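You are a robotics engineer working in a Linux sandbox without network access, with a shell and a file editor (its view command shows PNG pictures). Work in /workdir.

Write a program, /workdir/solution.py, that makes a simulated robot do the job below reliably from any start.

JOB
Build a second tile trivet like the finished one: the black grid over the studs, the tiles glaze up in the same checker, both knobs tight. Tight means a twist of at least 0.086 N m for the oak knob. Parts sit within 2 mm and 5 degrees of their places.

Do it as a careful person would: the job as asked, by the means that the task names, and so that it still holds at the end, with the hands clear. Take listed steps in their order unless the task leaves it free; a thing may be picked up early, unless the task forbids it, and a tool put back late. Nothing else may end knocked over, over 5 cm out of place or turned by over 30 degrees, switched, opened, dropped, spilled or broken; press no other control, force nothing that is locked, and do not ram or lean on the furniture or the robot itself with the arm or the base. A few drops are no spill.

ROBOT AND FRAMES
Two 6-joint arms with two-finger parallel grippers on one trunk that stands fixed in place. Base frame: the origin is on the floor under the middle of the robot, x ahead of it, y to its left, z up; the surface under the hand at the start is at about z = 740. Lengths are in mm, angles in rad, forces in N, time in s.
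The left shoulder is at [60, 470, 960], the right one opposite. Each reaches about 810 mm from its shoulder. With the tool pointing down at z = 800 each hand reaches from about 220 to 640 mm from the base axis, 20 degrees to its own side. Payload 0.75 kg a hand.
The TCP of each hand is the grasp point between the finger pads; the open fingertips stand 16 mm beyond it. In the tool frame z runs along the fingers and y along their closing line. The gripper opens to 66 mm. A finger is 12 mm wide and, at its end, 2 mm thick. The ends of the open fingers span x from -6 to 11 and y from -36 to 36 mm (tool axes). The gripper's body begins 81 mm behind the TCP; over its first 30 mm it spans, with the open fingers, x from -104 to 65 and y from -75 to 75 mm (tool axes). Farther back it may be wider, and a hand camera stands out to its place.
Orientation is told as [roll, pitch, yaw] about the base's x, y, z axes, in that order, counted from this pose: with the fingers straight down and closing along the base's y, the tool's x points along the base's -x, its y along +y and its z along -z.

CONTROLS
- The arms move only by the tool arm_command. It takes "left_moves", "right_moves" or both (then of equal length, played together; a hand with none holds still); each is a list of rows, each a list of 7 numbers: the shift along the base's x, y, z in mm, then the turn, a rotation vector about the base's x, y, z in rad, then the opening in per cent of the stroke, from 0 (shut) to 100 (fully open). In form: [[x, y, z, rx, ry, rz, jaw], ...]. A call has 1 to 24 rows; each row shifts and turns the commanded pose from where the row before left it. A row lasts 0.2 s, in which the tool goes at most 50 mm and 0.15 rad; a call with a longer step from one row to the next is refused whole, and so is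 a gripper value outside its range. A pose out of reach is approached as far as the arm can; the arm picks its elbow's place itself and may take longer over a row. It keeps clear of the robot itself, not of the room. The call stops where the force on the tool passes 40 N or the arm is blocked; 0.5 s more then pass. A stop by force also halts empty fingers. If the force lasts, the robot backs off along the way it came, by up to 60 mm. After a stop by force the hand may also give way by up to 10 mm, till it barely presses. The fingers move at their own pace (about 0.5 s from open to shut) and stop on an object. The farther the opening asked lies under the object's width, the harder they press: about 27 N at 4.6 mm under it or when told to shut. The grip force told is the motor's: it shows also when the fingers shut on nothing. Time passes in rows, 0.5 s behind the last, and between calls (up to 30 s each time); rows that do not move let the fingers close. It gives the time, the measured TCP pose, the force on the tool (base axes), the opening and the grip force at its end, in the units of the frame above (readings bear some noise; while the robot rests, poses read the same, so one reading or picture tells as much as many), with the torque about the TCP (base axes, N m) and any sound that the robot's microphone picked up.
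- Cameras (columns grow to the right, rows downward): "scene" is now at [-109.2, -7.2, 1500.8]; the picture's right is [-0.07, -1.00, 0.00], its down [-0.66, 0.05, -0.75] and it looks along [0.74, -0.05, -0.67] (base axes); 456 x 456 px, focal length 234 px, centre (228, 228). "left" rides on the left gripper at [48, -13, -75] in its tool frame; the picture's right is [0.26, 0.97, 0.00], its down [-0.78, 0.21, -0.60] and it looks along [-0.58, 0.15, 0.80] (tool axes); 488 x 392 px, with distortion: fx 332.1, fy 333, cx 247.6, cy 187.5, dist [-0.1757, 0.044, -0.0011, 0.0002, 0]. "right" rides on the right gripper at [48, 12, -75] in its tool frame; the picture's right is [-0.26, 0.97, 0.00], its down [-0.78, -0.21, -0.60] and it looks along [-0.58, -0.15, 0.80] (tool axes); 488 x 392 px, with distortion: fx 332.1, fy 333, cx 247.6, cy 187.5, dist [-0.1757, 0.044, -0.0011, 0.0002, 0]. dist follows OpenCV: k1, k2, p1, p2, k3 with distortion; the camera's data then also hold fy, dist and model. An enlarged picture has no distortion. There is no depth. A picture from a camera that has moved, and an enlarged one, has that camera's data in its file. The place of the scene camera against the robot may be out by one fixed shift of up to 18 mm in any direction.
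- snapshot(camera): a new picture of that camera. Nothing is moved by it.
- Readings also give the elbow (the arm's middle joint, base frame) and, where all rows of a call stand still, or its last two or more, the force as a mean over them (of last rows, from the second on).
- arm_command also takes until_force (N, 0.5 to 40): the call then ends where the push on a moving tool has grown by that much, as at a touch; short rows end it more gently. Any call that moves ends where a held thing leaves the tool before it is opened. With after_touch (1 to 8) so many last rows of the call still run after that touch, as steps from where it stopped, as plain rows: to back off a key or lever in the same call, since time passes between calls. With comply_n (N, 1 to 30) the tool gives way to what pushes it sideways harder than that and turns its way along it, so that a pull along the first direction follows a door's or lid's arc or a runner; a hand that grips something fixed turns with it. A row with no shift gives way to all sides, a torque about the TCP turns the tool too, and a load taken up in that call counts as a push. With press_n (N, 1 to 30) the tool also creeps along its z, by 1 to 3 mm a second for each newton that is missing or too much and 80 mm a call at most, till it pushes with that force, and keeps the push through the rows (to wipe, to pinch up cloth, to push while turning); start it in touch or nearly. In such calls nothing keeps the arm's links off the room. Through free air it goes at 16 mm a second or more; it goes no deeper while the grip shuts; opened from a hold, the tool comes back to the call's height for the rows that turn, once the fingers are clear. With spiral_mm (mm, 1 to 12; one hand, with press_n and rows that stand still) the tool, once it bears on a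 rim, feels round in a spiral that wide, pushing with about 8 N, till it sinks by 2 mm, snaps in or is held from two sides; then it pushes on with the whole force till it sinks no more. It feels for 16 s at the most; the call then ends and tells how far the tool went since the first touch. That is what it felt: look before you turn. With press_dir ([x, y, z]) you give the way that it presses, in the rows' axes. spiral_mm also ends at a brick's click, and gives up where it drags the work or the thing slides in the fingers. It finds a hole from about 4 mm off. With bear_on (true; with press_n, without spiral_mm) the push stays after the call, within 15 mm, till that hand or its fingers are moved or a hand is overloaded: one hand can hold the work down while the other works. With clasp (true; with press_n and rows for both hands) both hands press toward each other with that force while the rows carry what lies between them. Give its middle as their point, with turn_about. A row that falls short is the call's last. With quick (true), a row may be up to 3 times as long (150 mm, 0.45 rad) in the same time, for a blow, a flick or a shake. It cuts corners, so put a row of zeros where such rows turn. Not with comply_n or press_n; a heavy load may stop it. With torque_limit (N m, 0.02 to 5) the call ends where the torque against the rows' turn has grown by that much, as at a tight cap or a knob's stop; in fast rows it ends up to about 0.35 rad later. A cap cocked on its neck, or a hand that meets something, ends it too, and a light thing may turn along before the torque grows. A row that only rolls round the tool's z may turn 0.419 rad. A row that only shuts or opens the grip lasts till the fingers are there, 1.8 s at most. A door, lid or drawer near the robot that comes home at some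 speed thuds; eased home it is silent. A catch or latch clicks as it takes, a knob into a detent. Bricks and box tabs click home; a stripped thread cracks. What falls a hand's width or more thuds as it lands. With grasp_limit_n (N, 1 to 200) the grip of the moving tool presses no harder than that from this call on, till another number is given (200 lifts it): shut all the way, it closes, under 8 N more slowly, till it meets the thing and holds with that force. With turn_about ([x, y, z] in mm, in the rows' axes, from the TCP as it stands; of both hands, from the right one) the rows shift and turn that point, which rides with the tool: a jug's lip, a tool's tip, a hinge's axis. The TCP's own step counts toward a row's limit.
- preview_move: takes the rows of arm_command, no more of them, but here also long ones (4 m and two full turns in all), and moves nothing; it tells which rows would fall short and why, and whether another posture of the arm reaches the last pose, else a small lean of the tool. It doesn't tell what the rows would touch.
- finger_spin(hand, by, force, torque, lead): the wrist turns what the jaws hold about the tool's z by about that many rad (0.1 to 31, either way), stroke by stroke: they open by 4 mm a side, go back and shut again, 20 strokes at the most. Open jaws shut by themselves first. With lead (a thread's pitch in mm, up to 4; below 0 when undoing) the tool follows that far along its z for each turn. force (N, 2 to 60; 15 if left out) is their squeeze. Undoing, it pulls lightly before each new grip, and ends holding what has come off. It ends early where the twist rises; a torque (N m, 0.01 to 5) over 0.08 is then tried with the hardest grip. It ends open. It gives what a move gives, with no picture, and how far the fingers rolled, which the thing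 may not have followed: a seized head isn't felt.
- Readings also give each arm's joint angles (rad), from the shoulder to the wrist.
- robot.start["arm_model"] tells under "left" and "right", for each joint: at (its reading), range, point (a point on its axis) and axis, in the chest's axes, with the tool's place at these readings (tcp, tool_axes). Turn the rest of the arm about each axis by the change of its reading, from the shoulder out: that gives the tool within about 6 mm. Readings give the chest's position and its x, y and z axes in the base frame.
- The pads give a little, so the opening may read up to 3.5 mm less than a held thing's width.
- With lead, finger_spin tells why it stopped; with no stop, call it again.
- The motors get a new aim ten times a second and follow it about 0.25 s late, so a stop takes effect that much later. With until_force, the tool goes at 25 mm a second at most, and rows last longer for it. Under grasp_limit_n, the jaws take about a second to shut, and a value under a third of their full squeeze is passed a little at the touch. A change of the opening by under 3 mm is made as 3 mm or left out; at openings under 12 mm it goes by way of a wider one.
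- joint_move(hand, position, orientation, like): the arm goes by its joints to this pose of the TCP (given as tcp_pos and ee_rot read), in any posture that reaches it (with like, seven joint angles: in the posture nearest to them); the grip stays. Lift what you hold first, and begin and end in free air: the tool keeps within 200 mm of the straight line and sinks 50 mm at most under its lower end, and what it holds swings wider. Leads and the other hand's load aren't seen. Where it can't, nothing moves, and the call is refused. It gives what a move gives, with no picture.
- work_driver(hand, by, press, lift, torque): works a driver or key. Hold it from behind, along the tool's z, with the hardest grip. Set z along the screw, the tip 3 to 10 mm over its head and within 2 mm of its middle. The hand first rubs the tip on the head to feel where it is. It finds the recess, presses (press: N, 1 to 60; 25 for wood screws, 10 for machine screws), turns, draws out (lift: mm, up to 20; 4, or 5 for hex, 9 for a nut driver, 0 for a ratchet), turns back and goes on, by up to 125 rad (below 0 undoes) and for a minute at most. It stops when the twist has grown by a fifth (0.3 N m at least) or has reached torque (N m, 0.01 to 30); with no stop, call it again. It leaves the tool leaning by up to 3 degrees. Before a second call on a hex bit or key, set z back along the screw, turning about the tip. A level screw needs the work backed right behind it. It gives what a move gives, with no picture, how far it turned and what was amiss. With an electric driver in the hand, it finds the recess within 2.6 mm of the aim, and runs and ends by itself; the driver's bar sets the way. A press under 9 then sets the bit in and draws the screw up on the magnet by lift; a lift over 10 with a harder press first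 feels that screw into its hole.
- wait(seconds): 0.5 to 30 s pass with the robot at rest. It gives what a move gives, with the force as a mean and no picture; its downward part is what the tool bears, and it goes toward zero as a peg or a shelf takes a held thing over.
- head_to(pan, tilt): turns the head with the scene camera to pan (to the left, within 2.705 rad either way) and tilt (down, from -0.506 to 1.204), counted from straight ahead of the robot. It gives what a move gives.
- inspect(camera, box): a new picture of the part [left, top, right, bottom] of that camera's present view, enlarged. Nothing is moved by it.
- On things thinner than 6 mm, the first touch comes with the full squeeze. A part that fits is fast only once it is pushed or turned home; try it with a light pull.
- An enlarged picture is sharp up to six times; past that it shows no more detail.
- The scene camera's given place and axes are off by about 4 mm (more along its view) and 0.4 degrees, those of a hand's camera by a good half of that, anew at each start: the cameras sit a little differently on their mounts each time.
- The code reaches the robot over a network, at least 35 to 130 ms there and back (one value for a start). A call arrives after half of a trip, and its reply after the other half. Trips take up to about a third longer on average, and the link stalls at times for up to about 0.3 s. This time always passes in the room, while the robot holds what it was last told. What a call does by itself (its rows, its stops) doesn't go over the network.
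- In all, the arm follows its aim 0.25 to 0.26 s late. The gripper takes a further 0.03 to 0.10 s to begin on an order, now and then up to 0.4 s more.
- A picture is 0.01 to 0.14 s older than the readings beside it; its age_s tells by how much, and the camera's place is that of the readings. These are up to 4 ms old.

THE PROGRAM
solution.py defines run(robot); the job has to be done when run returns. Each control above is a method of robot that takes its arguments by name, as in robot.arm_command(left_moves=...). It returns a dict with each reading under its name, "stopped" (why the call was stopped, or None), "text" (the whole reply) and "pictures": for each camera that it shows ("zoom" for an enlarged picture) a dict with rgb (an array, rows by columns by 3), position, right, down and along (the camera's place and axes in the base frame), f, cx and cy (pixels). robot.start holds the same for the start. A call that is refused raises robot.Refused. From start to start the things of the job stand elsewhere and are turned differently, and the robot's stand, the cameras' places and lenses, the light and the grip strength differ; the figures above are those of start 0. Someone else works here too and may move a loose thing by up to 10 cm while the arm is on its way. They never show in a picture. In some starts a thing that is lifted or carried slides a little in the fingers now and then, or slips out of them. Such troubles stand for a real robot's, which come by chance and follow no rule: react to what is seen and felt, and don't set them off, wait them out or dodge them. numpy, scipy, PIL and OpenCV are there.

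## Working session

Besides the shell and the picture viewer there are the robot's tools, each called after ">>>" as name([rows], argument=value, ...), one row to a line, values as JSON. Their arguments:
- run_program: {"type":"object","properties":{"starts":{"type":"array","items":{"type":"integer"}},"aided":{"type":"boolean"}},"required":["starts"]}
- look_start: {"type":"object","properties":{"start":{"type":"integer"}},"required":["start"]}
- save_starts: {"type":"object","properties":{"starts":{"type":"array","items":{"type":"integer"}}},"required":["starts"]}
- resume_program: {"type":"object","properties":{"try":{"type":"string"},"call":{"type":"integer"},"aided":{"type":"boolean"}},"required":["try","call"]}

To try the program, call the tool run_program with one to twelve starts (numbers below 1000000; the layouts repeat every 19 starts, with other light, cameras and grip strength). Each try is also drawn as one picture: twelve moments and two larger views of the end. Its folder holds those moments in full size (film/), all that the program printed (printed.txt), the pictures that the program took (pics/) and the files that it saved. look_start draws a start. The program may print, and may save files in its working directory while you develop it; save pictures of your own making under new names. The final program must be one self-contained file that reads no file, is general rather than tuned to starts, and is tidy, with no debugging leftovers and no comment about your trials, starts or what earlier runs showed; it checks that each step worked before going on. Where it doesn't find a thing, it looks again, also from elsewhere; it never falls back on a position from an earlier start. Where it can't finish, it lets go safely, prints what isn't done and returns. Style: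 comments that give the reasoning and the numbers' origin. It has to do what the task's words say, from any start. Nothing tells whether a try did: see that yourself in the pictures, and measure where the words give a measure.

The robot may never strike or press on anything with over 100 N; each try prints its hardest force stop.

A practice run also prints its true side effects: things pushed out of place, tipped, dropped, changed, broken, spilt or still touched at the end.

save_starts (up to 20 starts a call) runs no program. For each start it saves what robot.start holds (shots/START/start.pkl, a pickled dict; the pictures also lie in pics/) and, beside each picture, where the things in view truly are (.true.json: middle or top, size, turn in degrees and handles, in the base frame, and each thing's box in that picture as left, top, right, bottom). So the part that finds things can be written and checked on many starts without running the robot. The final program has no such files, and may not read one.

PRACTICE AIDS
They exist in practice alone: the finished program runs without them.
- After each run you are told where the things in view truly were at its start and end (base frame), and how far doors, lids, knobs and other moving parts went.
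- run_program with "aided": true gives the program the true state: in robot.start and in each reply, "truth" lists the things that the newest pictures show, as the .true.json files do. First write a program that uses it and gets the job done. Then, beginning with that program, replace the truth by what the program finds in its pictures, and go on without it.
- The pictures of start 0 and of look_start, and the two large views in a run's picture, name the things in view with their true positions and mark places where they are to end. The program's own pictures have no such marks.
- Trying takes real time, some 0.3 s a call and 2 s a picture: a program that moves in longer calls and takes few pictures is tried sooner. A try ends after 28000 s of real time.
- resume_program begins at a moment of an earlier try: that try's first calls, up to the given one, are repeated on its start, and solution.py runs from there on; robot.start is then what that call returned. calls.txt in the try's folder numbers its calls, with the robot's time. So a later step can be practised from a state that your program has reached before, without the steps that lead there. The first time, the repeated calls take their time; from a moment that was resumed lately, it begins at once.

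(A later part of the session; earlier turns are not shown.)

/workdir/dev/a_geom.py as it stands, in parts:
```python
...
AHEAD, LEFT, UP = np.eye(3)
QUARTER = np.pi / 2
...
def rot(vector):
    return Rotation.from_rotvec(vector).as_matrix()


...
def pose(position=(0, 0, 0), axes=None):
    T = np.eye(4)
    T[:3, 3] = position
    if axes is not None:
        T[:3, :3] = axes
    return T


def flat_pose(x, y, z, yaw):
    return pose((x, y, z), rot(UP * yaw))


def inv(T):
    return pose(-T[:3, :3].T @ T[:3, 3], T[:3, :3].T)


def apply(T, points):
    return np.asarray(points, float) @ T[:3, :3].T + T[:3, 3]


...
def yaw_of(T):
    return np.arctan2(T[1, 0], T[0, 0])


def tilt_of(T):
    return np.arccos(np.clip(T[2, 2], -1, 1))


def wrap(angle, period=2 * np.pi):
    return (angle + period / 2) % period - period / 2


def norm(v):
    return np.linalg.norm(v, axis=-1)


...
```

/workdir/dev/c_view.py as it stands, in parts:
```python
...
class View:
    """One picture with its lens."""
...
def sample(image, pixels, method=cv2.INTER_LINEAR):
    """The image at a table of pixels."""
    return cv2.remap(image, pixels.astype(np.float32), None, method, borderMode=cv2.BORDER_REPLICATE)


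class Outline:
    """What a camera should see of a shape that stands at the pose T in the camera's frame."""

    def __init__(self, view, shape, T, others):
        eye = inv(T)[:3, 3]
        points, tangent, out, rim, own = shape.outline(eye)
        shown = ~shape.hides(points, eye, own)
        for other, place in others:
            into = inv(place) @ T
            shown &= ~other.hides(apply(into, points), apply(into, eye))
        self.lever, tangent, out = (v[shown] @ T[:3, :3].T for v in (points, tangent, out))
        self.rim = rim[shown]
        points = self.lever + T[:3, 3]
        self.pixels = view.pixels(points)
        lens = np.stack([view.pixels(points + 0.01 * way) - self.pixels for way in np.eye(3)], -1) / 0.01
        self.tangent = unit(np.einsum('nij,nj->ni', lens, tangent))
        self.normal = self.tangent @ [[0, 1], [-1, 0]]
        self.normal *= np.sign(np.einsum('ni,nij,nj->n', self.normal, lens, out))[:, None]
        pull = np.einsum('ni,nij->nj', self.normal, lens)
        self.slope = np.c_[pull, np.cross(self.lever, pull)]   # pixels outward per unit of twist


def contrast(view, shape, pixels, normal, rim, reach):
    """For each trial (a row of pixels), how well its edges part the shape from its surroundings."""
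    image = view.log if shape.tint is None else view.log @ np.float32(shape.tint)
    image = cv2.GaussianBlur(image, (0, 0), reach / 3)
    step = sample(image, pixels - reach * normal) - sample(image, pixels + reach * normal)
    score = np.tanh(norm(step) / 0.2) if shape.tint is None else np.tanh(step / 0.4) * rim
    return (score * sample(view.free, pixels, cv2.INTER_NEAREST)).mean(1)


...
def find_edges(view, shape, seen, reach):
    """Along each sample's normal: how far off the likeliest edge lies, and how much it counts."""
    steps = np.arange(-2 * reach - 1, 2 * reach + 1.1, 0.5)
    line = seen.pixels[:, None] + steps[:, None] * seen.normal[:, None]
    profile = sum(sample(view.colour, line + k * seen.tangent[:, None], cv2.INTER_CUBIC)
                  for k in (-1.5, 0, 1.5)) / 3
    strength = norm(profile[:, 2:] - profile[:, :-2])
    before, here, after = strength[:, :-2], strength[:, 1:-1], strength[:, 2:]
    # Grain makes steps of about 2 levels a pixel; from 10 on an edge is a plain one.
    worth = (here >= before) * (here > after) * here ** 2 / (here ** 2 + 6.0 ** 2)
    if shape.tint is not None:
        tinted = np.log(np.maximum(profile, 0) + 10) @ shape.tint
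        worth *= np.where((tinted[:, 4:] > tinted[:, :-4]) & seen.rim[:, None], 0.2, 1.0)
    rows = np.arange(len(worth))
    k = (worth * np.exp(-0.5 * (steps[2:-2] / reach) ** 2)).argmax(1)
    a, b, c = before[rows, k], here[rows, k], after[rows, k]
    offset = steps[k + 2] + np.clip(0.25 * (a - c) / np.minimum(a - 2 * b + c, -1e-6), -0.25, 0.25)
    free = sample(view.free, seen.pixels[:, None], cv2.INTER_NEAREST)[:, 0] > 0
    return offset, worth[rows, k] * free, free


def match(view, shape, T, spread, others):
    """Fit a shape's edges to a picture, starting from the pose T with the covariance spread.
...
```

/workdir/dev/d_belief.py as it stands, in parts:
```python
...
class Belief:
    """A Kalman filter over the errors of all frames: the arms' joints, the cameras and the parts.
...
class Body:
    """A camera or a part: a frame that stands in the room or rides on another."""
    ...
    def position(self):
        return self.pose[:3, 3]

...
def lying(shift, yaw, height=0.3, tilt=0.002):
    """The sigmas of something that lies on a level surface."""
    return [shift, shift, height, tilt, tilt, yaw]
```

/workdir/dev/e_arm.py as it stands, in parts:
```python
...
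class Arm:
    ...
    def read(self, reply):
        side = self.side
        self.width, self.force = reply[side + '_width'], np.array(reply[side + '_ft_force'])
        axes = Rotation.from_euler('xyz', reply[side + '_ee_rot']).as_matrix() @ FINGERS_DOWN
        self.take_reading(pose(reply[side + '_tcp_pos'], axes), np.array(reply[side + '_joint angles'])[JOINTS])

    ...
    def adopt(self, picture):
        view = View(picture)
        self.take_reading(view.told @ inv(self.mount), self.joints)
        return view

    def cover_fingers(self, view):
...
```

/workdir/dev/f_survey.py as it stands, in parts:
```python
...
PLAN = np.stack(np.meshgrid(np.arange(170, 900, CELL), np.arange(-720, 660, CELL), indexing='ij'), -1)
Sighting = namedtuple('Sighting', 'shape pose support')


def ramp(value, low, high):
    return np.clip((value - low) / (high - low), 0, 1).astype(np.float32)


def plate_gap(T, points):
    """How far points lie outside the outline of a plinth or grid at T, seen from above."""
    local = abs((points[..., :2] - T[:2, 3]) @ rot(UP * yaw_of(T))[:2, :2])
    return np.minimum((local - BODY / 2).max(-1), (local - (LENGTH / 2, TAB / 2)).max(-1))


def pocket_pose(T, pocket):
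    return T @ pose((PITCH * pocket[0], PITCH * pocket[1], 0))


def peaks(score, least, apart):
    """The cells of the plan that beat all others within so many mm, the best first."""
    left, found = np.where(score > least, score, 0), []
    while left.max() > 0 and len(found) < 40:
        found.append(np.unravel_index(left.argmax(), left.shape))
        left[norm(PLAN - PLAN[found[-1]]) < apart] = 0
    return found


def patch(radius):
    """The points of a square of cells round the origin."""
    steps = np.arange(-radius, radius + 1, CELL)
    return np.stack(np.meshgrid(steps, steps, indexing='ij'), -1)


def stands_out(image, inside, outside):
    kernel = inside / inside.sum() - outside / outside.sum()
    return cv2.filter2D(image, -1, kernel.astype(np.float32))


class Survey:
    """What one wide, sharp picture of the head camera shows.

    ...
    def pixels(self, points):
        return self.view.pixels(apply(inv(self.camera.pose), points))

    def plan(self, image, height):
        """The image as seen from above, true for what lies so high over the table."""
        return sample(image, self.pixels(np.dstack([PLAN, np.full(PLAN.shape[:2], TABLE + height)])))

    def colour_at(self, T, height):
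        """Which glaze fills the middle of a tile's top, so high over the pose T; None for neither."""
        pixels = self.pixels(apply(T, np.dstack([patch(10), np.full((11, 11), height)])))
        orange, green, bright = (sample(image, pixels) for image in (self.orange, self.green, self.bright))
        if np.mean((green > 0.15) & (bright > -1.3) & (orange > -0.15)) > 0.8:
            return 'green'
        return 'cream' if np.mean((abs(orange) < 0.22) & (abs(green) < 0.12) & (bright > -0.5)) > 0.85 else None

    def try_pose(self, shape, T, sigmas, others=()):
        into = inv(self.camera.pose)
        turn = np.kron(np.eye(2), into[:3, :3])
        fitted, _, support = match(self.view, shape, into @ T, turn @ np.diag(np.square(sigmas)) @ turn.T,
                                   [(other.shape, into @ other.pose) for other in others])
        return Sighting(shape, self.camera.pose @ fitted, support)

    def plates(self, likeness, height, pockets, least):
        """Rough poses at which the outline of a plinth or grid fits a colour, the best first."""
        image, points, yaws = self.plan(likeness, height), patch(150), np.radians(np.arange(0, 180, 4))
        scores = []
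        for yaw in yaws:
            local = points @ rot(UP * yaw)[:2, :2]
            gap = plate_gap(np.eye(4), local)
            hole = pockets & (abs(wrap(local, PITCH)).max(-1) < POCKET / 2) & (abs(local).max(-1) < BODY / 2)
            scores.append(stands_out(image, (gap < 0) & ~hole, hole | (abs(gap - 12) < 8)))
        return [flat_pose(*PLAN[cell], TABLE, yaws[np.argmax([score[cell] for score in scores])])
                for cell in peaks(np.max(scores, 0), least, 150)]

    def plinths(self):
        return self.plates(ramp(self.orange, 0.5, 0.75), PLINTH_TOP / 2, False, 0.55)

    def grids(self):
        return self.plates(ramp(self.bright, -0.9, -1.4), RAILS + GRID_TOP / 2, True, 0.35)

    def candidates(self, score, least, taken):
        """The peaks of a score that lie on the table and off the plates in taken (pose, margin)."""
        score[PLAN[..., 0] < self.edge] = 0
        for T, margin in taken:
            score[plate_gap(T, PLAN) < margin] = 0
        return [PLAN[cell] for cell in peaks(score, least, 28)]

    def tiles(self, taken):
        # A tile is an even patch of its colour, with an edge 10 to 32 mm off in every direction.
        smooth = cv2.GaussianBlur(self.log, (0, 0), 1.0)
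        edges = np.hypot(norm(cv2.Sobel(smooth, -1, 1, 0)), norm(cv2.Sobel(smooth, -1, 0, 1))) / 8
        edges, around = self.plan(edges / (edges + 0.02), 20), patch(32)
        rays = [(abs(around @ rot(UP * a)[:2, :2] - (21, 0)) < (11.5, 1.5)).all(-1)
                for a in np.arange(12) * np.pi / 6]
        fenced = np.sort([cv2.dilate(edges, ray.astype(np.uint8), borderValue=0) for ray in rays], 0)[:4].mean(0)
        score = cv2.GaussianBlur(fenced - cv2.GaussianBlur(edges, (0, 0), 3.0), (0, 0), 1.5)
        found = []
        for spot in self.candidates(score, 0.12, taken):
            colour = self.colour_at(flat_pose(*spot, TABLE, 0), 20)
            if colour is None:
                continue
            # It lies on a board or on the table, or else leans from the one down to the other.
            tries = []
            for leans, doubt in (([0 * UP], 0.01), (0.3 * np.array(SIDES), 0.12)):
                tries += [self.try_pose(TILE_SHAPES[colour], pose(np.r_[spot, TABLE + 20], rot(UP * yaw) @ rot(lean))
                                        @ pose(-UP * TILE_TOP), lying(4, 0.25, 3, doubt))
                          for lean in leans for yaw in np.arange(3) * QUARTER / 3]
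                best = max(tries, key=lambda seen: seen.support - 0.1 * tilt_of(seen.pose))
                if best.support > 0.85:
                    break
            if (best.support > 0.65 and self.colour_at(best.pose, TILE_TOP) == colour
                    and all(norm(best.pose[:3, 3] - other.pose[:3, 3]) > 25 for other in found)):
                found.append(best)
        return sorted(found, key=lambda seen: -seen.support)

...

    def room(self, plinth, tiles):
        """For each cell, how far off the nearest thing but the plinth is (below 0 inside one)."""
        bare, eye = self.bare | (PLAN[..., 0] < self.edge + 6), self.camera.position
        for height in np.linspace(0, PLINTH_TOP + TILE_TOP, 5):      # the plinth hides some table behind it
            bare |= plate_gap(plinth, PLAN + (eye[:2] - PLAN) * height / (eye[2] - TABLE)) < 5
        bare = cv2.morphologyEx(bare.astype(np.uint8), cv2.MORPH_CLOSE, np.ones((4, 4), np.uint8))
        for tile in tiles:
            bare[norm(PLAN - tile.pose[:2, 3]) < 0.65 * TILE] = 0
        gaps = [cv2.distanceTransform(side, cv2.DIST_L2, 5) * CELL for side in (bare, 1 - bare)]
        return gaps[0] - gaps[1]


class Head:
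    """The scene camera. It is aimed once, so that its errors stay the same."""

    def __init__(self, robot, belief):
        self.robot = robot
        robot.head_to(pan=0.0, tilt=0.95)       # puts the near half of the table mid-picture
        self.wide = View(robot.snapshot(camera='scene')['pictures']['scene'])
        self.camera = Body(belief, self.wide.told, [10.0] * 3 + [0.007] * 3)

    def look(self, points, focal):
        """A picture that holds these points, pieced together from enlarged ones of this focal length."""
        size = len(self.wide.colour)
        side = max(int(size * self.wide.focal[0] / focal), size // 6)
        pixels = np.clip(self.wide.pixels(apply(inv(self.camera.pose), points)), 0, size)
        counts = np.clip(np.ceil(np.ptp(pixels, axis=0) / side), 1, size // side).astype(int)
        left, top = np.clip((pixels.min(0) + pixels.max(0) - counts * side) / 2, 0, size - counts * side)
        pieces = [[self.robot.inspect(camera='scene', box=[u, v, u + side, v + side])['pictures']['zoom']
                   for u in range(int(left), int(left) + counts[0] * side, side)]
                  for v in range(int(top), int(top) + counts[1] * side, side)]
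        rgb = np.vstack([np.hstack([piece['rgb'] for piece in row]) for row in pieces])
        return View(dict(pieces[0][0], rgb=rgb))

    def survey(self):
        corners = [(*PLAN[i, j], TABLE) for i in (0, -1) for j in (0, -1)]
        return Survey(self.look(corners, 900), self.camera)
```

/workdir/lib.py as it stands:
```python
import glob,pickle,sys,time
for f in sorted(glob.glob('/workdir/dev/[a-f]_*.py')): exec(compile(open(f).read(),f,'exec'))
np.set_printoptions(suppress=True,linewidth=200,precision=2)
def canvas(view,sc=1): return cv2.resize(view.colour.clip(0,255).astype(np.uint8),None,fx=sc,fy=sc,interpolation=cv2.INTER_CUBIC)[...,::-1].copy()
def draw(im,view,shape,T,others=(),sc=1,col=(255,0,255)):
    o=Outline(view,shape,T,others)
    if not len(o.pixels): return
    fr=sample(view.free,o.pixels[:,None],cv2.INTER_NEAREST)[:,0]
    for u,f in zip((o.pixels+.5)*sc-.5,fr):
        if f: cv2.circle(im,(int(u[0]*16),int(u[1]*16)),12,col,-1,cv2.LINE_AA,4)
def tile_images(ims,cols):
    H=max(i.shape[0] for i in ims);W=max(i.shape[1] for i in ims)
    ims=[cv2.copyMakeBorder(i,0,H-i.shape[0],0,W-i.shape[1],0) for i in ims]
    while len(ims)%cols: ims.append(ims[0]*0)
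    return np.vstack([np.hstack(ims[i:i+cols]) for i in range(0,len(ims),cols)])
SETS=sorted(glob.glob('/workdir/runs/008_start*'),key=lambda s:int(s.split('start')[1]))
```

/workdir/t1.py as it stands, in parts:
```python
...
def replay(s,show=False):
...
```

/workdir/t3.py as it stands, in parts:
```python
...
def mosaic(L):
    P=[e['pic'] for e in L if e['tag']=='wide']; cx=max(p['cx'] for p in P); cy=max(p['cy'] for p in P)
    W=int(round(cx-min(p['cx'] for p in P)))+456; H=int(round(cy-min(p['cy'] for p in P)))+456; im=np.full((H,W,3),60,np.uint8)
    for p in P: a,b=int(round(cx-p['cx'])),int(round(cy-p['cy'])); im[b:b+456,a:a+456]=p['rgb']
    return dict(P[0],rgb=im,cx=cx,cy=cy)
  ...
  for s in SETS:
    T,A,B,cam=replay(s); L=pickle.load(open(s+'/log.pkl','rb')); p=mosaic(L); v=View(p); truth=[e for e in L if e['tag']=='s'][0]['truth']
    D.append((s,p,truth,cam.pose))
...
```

View /workdir/v/a.png

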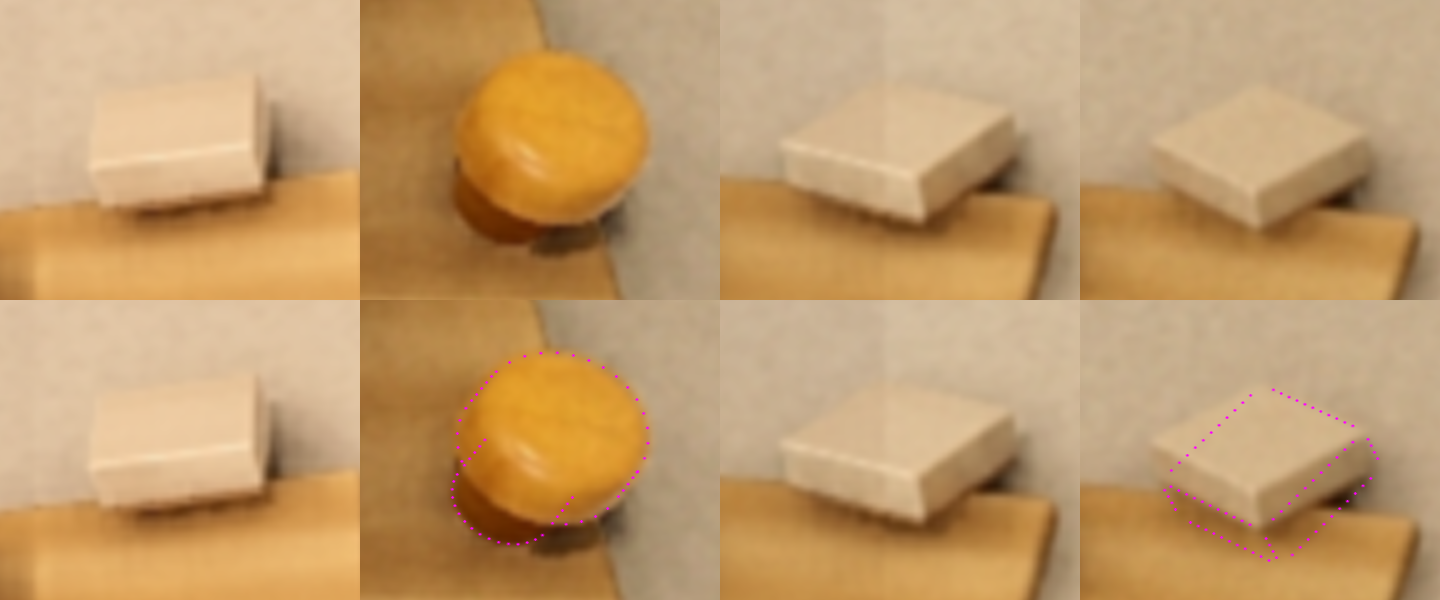

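```bash
cd /workdir && python3 - <<'E'
s=open('dev/c_view.py').read()
s=s.replace('''class Outline:''','''def difference(step):
    """The size of a step in colour. Hue counts more than brightness, which shadows change too."""
    grey = step.mean(-1, keepdims=True)
    return norm(grey + 2.5 * (step - grey))


class Outline:''')
s=s.replace('np.tanh(norm(step) / 0.2)','np.tanh(difference(step) / 0.2)').replace('strength = norm(profile[:, 2:] - profile[:, :-2])','strength = difference(profile[:, 2:] - profile[:, :-2])')
s+='''Sighting = namedtuple('Sighting', 'shape pose support')


def try_pose(view, eye, shape, T, sigmas, others=()):
    """Match a shape near the pose T in the picture of a camera at eye; all in the base frame."""
    into = inv(eye)
    turn = np.kron(np.eye(2), into[:3, :3])
    fitted, _, support = match(view, shape, into @ T, turn @ np.diag(np.square(sigmas)) @ turn.T,
                               [(other.shape, into @ other.pose) for other in others])
    return Sighting(shape, eye @ fitted, support)


def best_stance(view, eye, shape, middle, others=()):
    """Find how a tile or knob stands whose middle is known to about 5 mm."""
    if shape is KNOB_SHAPE:
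        # Upright is by far the likeliest; upside down it rocks on its dome; else it lies on its side.
        height = KNOB_TOP
        groups = [([np.eye(3)], 0.01, 0.01, 0.15), ([rot(AHEAD * np.pi)], 0.1, 0.01, 0.03),
                  ([rot(UP * k * QUARTER / 2) @ rot(AHEAD * QUARTER) for k in range(8)], 0.15, 0.25, 0.0)]
    else:
        # A tile lies flat, or leans from a board down to the table by about 0.3 rad.
        height, yaws = TILE_TOP, [rot(UP * k * QUARTER / 3) for k in range(3)]
        groups = [(yaws, 0.01, 0.2, 0.04), ([yaw @ rot(0.3 * side) for yaw in yaws for side in SIDES], 0.1, 0.2, 0.0)]
    tries = []
    for stances, tilt, yaw, favour in groups:
        for axes in stances:
            seen = try_pose(view, eye, shape, pose(middle, axes) @ pose(-UP * height / 2), lying(4, yaw, 4, tilt), others)
            tries.append((seen.support + favour, seen))
        score, best = max(tries, key=lambda entry: entry[0])
        if score > 0.93:
            break
    return best


def middle_of(part):
    return apply(part.pose, UP * (KNOB_TOP if part.shape is KNOB_SHAPE else TILE_TOP) / 2)


'''
open('dev/c_view.py','w').write(s)
s=open('dev/f_survey.py').read()
s=s.replace("Sighting = namedtuple('Sighting', 'shape pose support')\n","")
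a=s.index('    def try_pose'); b=s.index('    def plates'); s=s[:a]+s[b:]
a=s.index('    def tiles'); b=s.index('    def room')
s=s[:a]+'''    def tiles(self, taken):
        # Cream is a little brighter or a little yellower than the bare table round it.
        smooth = cv2.GaussianBlur(self.log, (0, 0), 1.5)
        warm, bare = self.plan(smooth @ np.float32([1.0, 0.0, -0.6]), 18), self.bare.astype(np.float32)
        table = self.plan(smooth @ np.float32([1.0, 0.0, -0.6]), 0)
        warm -= cv2.GaussianBlur(table * bare, (0, 0), 25) / (cv2.GaussianBlur(bare, (0, 0), 25) + 0.01)
        orange, green = (self.plan(smooth @ np.float32(tint), 18) for tint in (ORANGE, GREEN))
        likeness = {'green': ramp(green, 0.1, 0.25),
                    'cream': ramp(warm, 0.01, 0.04) * ramp(orange, 0.25, 0.18) * ramp(abs(green), 0.15, 0.08)}
        distance, found = norm(patch(44)), []
        for colour, image in likeness.items():
            score = stands_out(image, distance < 17, abs(distance - 36) < 7)
            for spot in self.candidates(score, 0.4, taken):
                if self.colour_at(flat_pose(*spot, TABLE, 0), 18) == colour:
                    seen = best_stance(self.view, self.camera.pose, TILE_SHAPES[colour], np.r_[spot, TABLE + 14])
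                    if seen.support > 0.55 and all(norm(middle_of(seen) - middle_of(other)) > 25 for other in found):
                        found.append(seen)
        return sorted(found, key=lambda seen: -seen.support)

    def knobs(self, taken):
        distance = norm(patch(40))
        score = stands_out(self.plan(ramp(self.orange, 0.5, 0.75), 22), distance < 15, abs(distance - 33) < 6)
        found = [best_stance(self.view, self.camera.pose, KNOB_SHAPE, np.r_[spot, TABLE + 20])
                 for spot in self.candidates(score, 0.55, taken)]
        return sorted((seen for seen in found if seen.support > 0.6), key=lambda seen: -seen.support)

'''+s[b:]
s=s.replace('''        rgb = np.vstack([np.hstack([piece['rgb'] for piece in row]) for row in pieces])
        return View(dict(pieces[0][0], rgb=rgb))
''','''        rows = [joined([piece['rgb'] for piece in row]).swapaxes(0, 1) for row in pieces]
        return View(dict(pieces[0][0], rgb=joined(rows).swapaxes(0, 1)))
''')
s=s.replace('''class Head:''','''def joined(pieces):
    """Pictures side by side, each brought to the exposure of the one before."""
    whole = pieces[0].astype(np.float32)
    for piece in pieces[1:]:
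        gain = np.median((whole[:, -3:].mean(1) + 1) / (piece[:, :3].mean(1) + 1), 0)
        whole = np.hstack([whole, piece * gain.astype(np.float32)])
    return whole


class Head:''')
open('dev/f_survey.py','w').write(s)
s=open('t3.py').read()
s=s.replace("    for p in P: a,b=int(round(cx-p['cx'])),int(round(cy-p['cy'])); im[b:b+456,a:a+456]=p['rgb']","""    im=im.astype(np.float32); m=np.zeros((H,W),bool)
    for p in P:
        a,b=int(round(cx-p['cx'])),int(round(cy-p['cy'])); sl=np.s_[b:b+456,a:a+456]; g=np.median((im[sl][m[sl]]+1)/(p['rgb'][m[sl]]+1.),0) if m[sl].any() else 1; im[sl]=p['rgb']*g; m[sl]=True""")
open('t3.py','w').write(s)
E
python3 t3.py >/dev/null; python3 t4.py
cat > t6.py <<'E'
from t1 import *
ims=[]; st=[]
for s in SETS:
    L=pickle.load(open(s+'/log.pkl','rb')); snaps={}
    T,A,B,cam=replay(s)
    for e in L:
        if e['tag'] in('tile','knob'):
            a=A[e['cam']]; a.read(e['read']); v=a.cover_fingers(a.adopt(e['pic'])); C=a.camera.pose
            b=min([b for b in T if b.shape not in(PLINTH_SHAPE,GRID_SHAPE)],key=lambda b:norm(b.position[:2]-a.position[:2]))
            r=best_stance(v,C,b.shape,middle_of(b)+np.random.default_rng(1).normal(0,3,3)); d=norm(middle_of(r)-middle_of(b)); tl=np.degrees(tilt_of(r.pose))
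            st.append((r.support,d))
            if b.true['tilt']>2 or r.support<.75 or d>3 or tl>3:
                print('##',s[-7:],b.name,f'sup {r.support:.2f} d {d:.1f} tilt {tl:.0f} ({b.true["tilt"]}) yaw {np.degrees(wrap(yaw_of(r.pose)-yaw_of(b.T0),QUARTER)):.0f}')
                im=canvas(v); draw(im,v,b.shape,inv(C)@r.pose); u=np.clip(v.pixels(apply(inv(C),middle_of(b))).astype(int),90,300); ims.append(im[u[1]-90:u[1]+90,u[0]-90:u[0]+90])
print('##',len(st),np.percentile(st,[5,50,95],axis=0).T); cv2.imwrite('v/a.png',tile_images(ims,8))
E
python3 t6.py | grep '##'
```

```text
_start0 1 2 edge 308.0 true 10 minsup 0.82 maxerr 12 tilts [(25, 23)] false [0.74 0.65 0.63 0.57] 0 8.1s
_start2 1 2 edge 248.0 true 11 minsup 0.83 maxerr 13 tilts [(25, 22), (8, 0)] false [0.71 0.69 0.68 0.67 0.67] 0 12.4s
_start3 1 2 edge 254.0 true 10 minsup 0.86 maxerr 10 tilts [(6, 0), (6, 0), (7, 0), (10, 0), (5, 0)] false [0.8  0.64 0.64] 0 5.8s
_start5 1 2 edge 246.0 true 11 minsup 0.81 maxerr 12 tilts [(18, 19), (0, 20)] false [] 0 4.3s
_start6 1 2 edge 272.0 true 11 minsup 0.88 maxerr 6 tilts [(12, 14)] false [0.73] 0 5.1s
_start7 1 2 edge 252.0 true 11 minsup 0.89 maxerr 9 tilts [(19, 17)] false [0.62 0.56] 0 14.2s
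_start9 1 2 edge 256.0 true 11 minsup 0.81 maxerr 10 tilts [] false [0.76 0.68 0.66 0.65 0.61] 0 7.9s
start10 1 2 edge 246.0 true 11 minsup 0.77 maxerr 10 tilts [(19, 17), (16, 20)] false [0.78 0.57] 0 5.4s
start14 1 2 edge 274.0 true 11 minsup 0.82 maxerr 4 tilts [(18, 16)] false [0.76 0.6 ] 0 4.7s
start15 1 2 edge 298.0 true 11 minsup 0.85 maxerr 10 tilts [(8, 0)] false [0.75 0.66 0.6  0.56] 0 7.1s
start17 1 2 edge 310.0 true 11 minsup 0.79 maxerr 14 tilts [(6, 0), (5, 0), (86, 0)] false [0.77 0.74 0.69 0.62 0.58] 0 8.1s
start56 1 2 edge 232.0 true 11 minsup 0.83 maxerr 11 tilts [(167, 169)] false [0.78] 0 4.1s
## _start0 cream tile sup 1.00 d 1.3 tilt 19 (23) yaw 1
## _start0 cream tile sup 0.79 d 3.0 tilt 0 (0) yaw -0
## _start0 green tile sup 0.77 d 1.1 tilt 4 (0) yaw -0
## _start0 oak knob sup 0.68 d 1.0 tilt 0 (0) yaw 0
## _start2 cream tile sup 0.75 d 5.9 tilt 15 (22) yaw -3
## _start2 green tile sup 0.86 d 2.1 tilt 4 (0) yaw 1
## _start2 cream tile sup 0.99 d 0.7 tilt 3 (0) yaw 0
## _start2 green tile sup 0.92 d 3.3 tilt 7 (0) yaw -1
## _start3 cream tile sup 1.00 d 3.1 tilt 4 (0) yaw 1
## _start3 cream tile sup 1.00 d 3.8 tilt 3 (0) yaw 1
## _start3 cream tile sup 0.89 d 3.9 tilt 0 (0) yaw 1
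## _start5 cream tile sup 1.00 d 3.9 tilt 21 (20) yaw 0
## _start5 cream tile sup 0.98 d 0.9 tilt 18 (19) yaw -4
## _start6 cream tile sup 0.82 d 0.7 tilt 18 (14) yaw 1
## _start6 cream tile sup 0.97 d 2.0 tilt 3 (0) yaw 0
## _start7 cream tile sup 1.00 d 1.8 tilt 16 (17) yaw 1
## _start7 green tile sup 0.90 d 3.3 tilt 3 (0) yaw 2
## _start9 cream tile sup 1.00 d 2.5 tilt 7 (0) yaw 0
## _start9 cream tile sup 0.97 d 9.5 tilt 0 (0) yaw 1
## _start9 cream tile sup 0.82 d 5.3 tilt 1 (0) yaw 0
## _start9 green tile sup 0.84 d 9.0 tilt 16 (0) yaw -0
## start10 cream tile sup 0.86 d 2.8 tilt 20 (20) yaw -2
## start10 cream tile sup 0.98 d 2.0 tilt 15 (17) yaw 2
## start10 oak knob sup 0.44 d 24.6 tilt 0 (0) yaw 0
## start14 cream tile sup 0.91 d 1.9 tilt 17 (16) yaw 2
## start14 cream tile sup 0.97 d 3.1 tilt 2 (0) yaw 1
## start15 cream tile sup 0.94 d 2.0 tilt 4 (0) yaw 0
## start15 cream tile sup 0.98 d 2.3 tilt 4 (0) yaw 1
## start15 cream tile sup 0.98 d 3.0 tilt 3 (0) yaw -0
## start56 oak knob sup 0.90 d 10.3 tilt 168 (169) yaw 1
## 72 [[0.76 0.91 1.  ]
```

View /workdir/v/a.png

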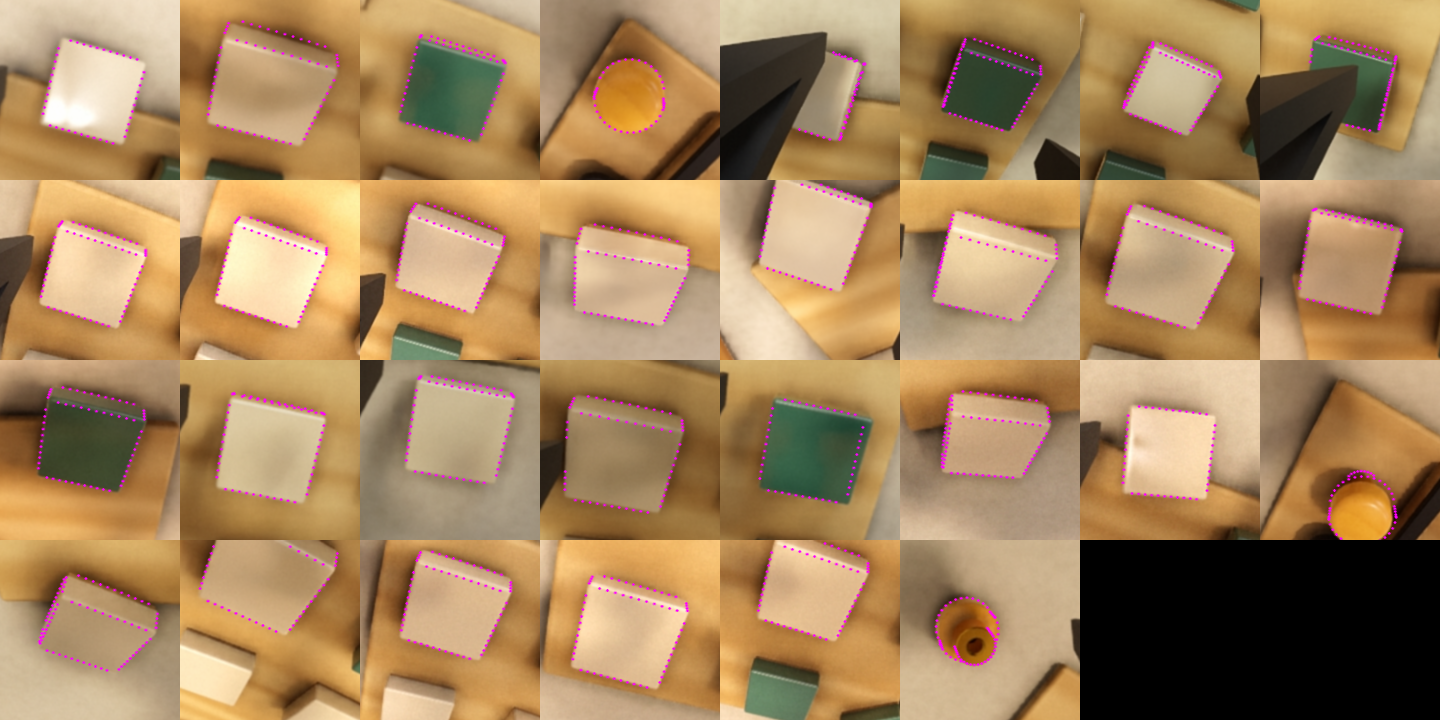

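```bash
cd /workdir && python3 - <<'E'
s=open('dev/c_view.py').read()
s=s.replace('''            tries.append((seen.support + favour, seen))
''','''            if tilt_of(seen.pose) >= 0.6 * tilt_of(pose(axes=axes)):      # else it is an earlier stance again
                tries.append((seen.support + favour, seen))
''').replace('[(yaws, 0.01, 0.2, 0.04)','[(yaws, 0.005, 0.2, 0.04)').replace('([np.eye(3)], 0.01, 0.01, 0.15)','([np.eye(3)], 0.005, 0.01, 0.18)')
open('dev/c_view.py','w').write(s)
s=open('dev/f_survey.py').read()
s=s.replace("'cream': ramp(warm, 0.01, 0.04) * ramp","'cream': (0.5 + 0.5 * ramp(warm, 0.01, 0.04)) * ramp").replace('self.candidates(score, 0.4, taken)','self.candidates(score, 0.3, taken)').replace('seen.support > 0.55 and all','seen.support > 0.68 and all')
open('dev/f_survey.py','w').write(s)
E
python3 t4.py; cat > t7.py <<'E'
from t1 import *
# per-edge-type residuals (mm) of flat tiles in hand views after the filter
import collections
acc=collections.defaultdict(list)
osee=Belief.measure
last={}
ofit=Body.fit
def fit(self,view,camera,others=()):
    r=ofit(self,view,camera,others)
    if self.name[-4:]=='tile' and self.true['tilt']==0 and r[2]>.6 and r[0][2,3]<(200 if view.lens is not None else 2000):
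        T=r[0]; O=Outline(view,self.shape,T,[]); off,w,fr=find_edges(view,self.shape,O,2.5); z=(O.lever@T[:3,:3])[:,2]; sc=norm(O.slope[:,:3])
        kind=np.where(~O.rim,np.where(z>TILE_TOP-1,'crease','vcrease'),np.where(z<1,'bottom',np.where(z>TILE_TOP-1,'top','vert')))
        for k,o,ww,s in zip(kind,off,w,sc):
            if ww>.3: acc[('hand' if view.lens is not None else 'scene',self.name[0],k)].append(o/s)
    return r
Body.fit=fit
for s in SETS: replay(s)
for k in sorted(acc): print('##',k[0],k[1],k[2],len(acc[k]),np.percentile(acc[k],[20,50,80]))
E
python3 t7.py | grep '##'
```

```text
_start0 1 2 edge 308.0 true 11 minsup 0.78 maxerr 12 tilts [(25, 23)] false [0.75 0.73] 0 14.9s
_start2 1 2 edge 248.0 true 11 minsup 0.76 maxerr 13 tilts [(25, 22)] false [0.78 0.71 0.69] 0 14.1s
_start3 1 2 edge 254.0 true 11 minsup 0.77 maxerr 9 tilts [(11, 0)] false [0.75 0.74 0.72] 0 7.9s
_start5 1 2 edge 246.0 true 11 minsup 0.71 maxerr 12 tilts [(20, 19), (0, 20)] false [0.75] 0 4.9s
_start6 1 2 edge 272.0 true 11 minsup 0.83 maxerr 6 tilts [(13, 14)] false [0.73] 0 5.3s
_start7 1 2 edge 252.0 true 11 minsup 0.89 maxerr 9 tilts [(18, 17)] false [0.75 0.7 ] 0 16.2s
_start9 1 2 edge 256.0 true 11 minsup 0.81 maxerr 13 tilts [] false [0.83 0.82 0.69 0.68] 0 15.6s
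start10 1 2 edge 246.0 true 11 minsup 0.70 maxerr 10 tilts [(19, 17), (0, 20)] false [0.78] 0 7.7s
start14 1 2 edge 274.0 true 11 minsup 0.83 maxerr 4 tilts [(18, 16)] false [0.68] 0 6.6s
start15 1 2 edge 298.0 true 11 minsup 0.80 maxerr 10 tilts [] false [0.79 0.79 0.69 0.68] 0 14.4s
start17 1 2 edge 310.0 true 12 minsup 0.74 maxerr 14 tilts [(86, 0)] false [0.83 0.79 0.78] 0 18.6s
start56 1 2 edge 232.0 true 11 minsup 0.76 maxerr 11 tilts [(0, 169)] false [0.72 0.7 ] 0 5.2s
## hand c bottom 791 [-0.26 -0.05  0.15]
## hand c crease 765 [-0.29  0.13  0.54]
## hand c top 1227 [-0.19  0.04  0.15]
## hand c vcrease 90 [-0.24  0.19  0.57]
## hand c vert 369 [-0.13  0.07  0.26]
## hand g bottom 844 [-0.64 -0.2  -0.03]
## hand g crease 842 [-0.32  0.02  0.52]
## hand g top 1164 [-0.24 -0.05  0.07]
## hand g vcrease 121 [-0.53  0.23  0.84]
## hand g vert 359 [-0.14  0.03  0.19]
## scene c bottom 1998 [-0.5  -0.08  0.12]
## scene c crease 1998 [0.24 0.41 0.61]
## scene c top 1971 [-0.08  0.03  0.15]
## scene c vcrease 364 [-0.33  0.02  0.45]
## scene c vert 712 [-0.77 -0.15  0.13]
## scene g bottom 2052 [-1.35 -0.57 -0.25]
## scene g crease 2469 [-0.33  0.25  0.86]
## scene g top 2437 [-0.36 -0.16 -0.05]
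## scene g vcrease 452 [0.34 0.59 0.93]
## scene g vert 766 [-0.35 -0.07  0.12]
```

```bash
cd /workdir && sed -i 's/for k in (-1.5, 0, 1.5)) \/ 3/for k in (-3, -1.5, 0, 1.5, 3)) \/ 5/' dev/c_view.py && cat > t8.py <<'E'
from lib import *
D=pickle.load(open('mosaics.pkl','rb')); ims=[]; TT=[];FF=[]
for s,p,truth,C in D:
    B=Belief(); v=View(p); cam=Body(B,C,[1]*3+[.001]*3); S=Survey(v,cam); P=S.plinths(); G=S.grids()
    T=S.tiles([(g,45) for g in G if g[0,3]>600]+[(P[0],10)]); tr=[t for t in truth if t['name'][-4:]=='tile']
    for x in T:
        if x.shape.tint: continue
        c=middle_of(x); d=min(norm(c-t['centre']) for t in tr)
        O=Outline(v,x.shape,inv(C)@x.pose,[]); st=sample(v.log,(O.pixels-1.5*O.normal)[:,None])[:,0]-sample(v.log,(O.pixels+1.5*O.normal)[:,None])[:,0]
        k=np.ones(7)/7; sm=np.stack([np.convolve(st[:,i],k,'same') for i in range(3)],1); q=np.percentile(difference(sm)[O.rim],25)
        (TT if d<15 else FF).append((x.support,q))
        if d>=15: im=canvas(v,2); draw(im,v,x.shape,inv(C)@x.pose,sc=2); u=np.clip((2*S.pixels(c)).astype(int),70,9999); ims.append(im[u[1]-70:u[1]+70,u[0]-70:u[0]+70])
print(np.array(sorted(TT)[:10]).T,np.sort(np.array(TT)[:,1])[:10]); print(np.array(sorted(FF)).T); cv2.imwrite('v/a.png',tile_images(ims,10))
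E
python3 t8.py
```

```text
[[0.77 0.8  0.85 0.86 0.87 0.87 0.9  0.9  0.92 0.92]
 [0.11 0.11 0.49 0.69 0.55 0.79 0.62 0.36 0.32 0.73]] [0.08 0.11 0.11 0.11 0.16 0.16 0.2  0.29 0.3  0.3 ]
[[0.68 0.68 0.69 0.69 0.71 0.71 0.72 0.72 0.73 0.73 0.73 0.74 0.74 0.75 0.75 0.75 0.77 0.77 0.77 0.78 0.79 0.81 0.82 0.82 0.84 0.85 0.85]
 [0.03 0.02 0.22 0.02 0.51 0.05 0.1  0.23 0.37 0.27 0.06 0.07 0.1  0.4  0.63 0.09 0.17 0.36 0.35 0.29 0.33 0.34 0.38 0.43 0.36 0.09 0.09]]
```

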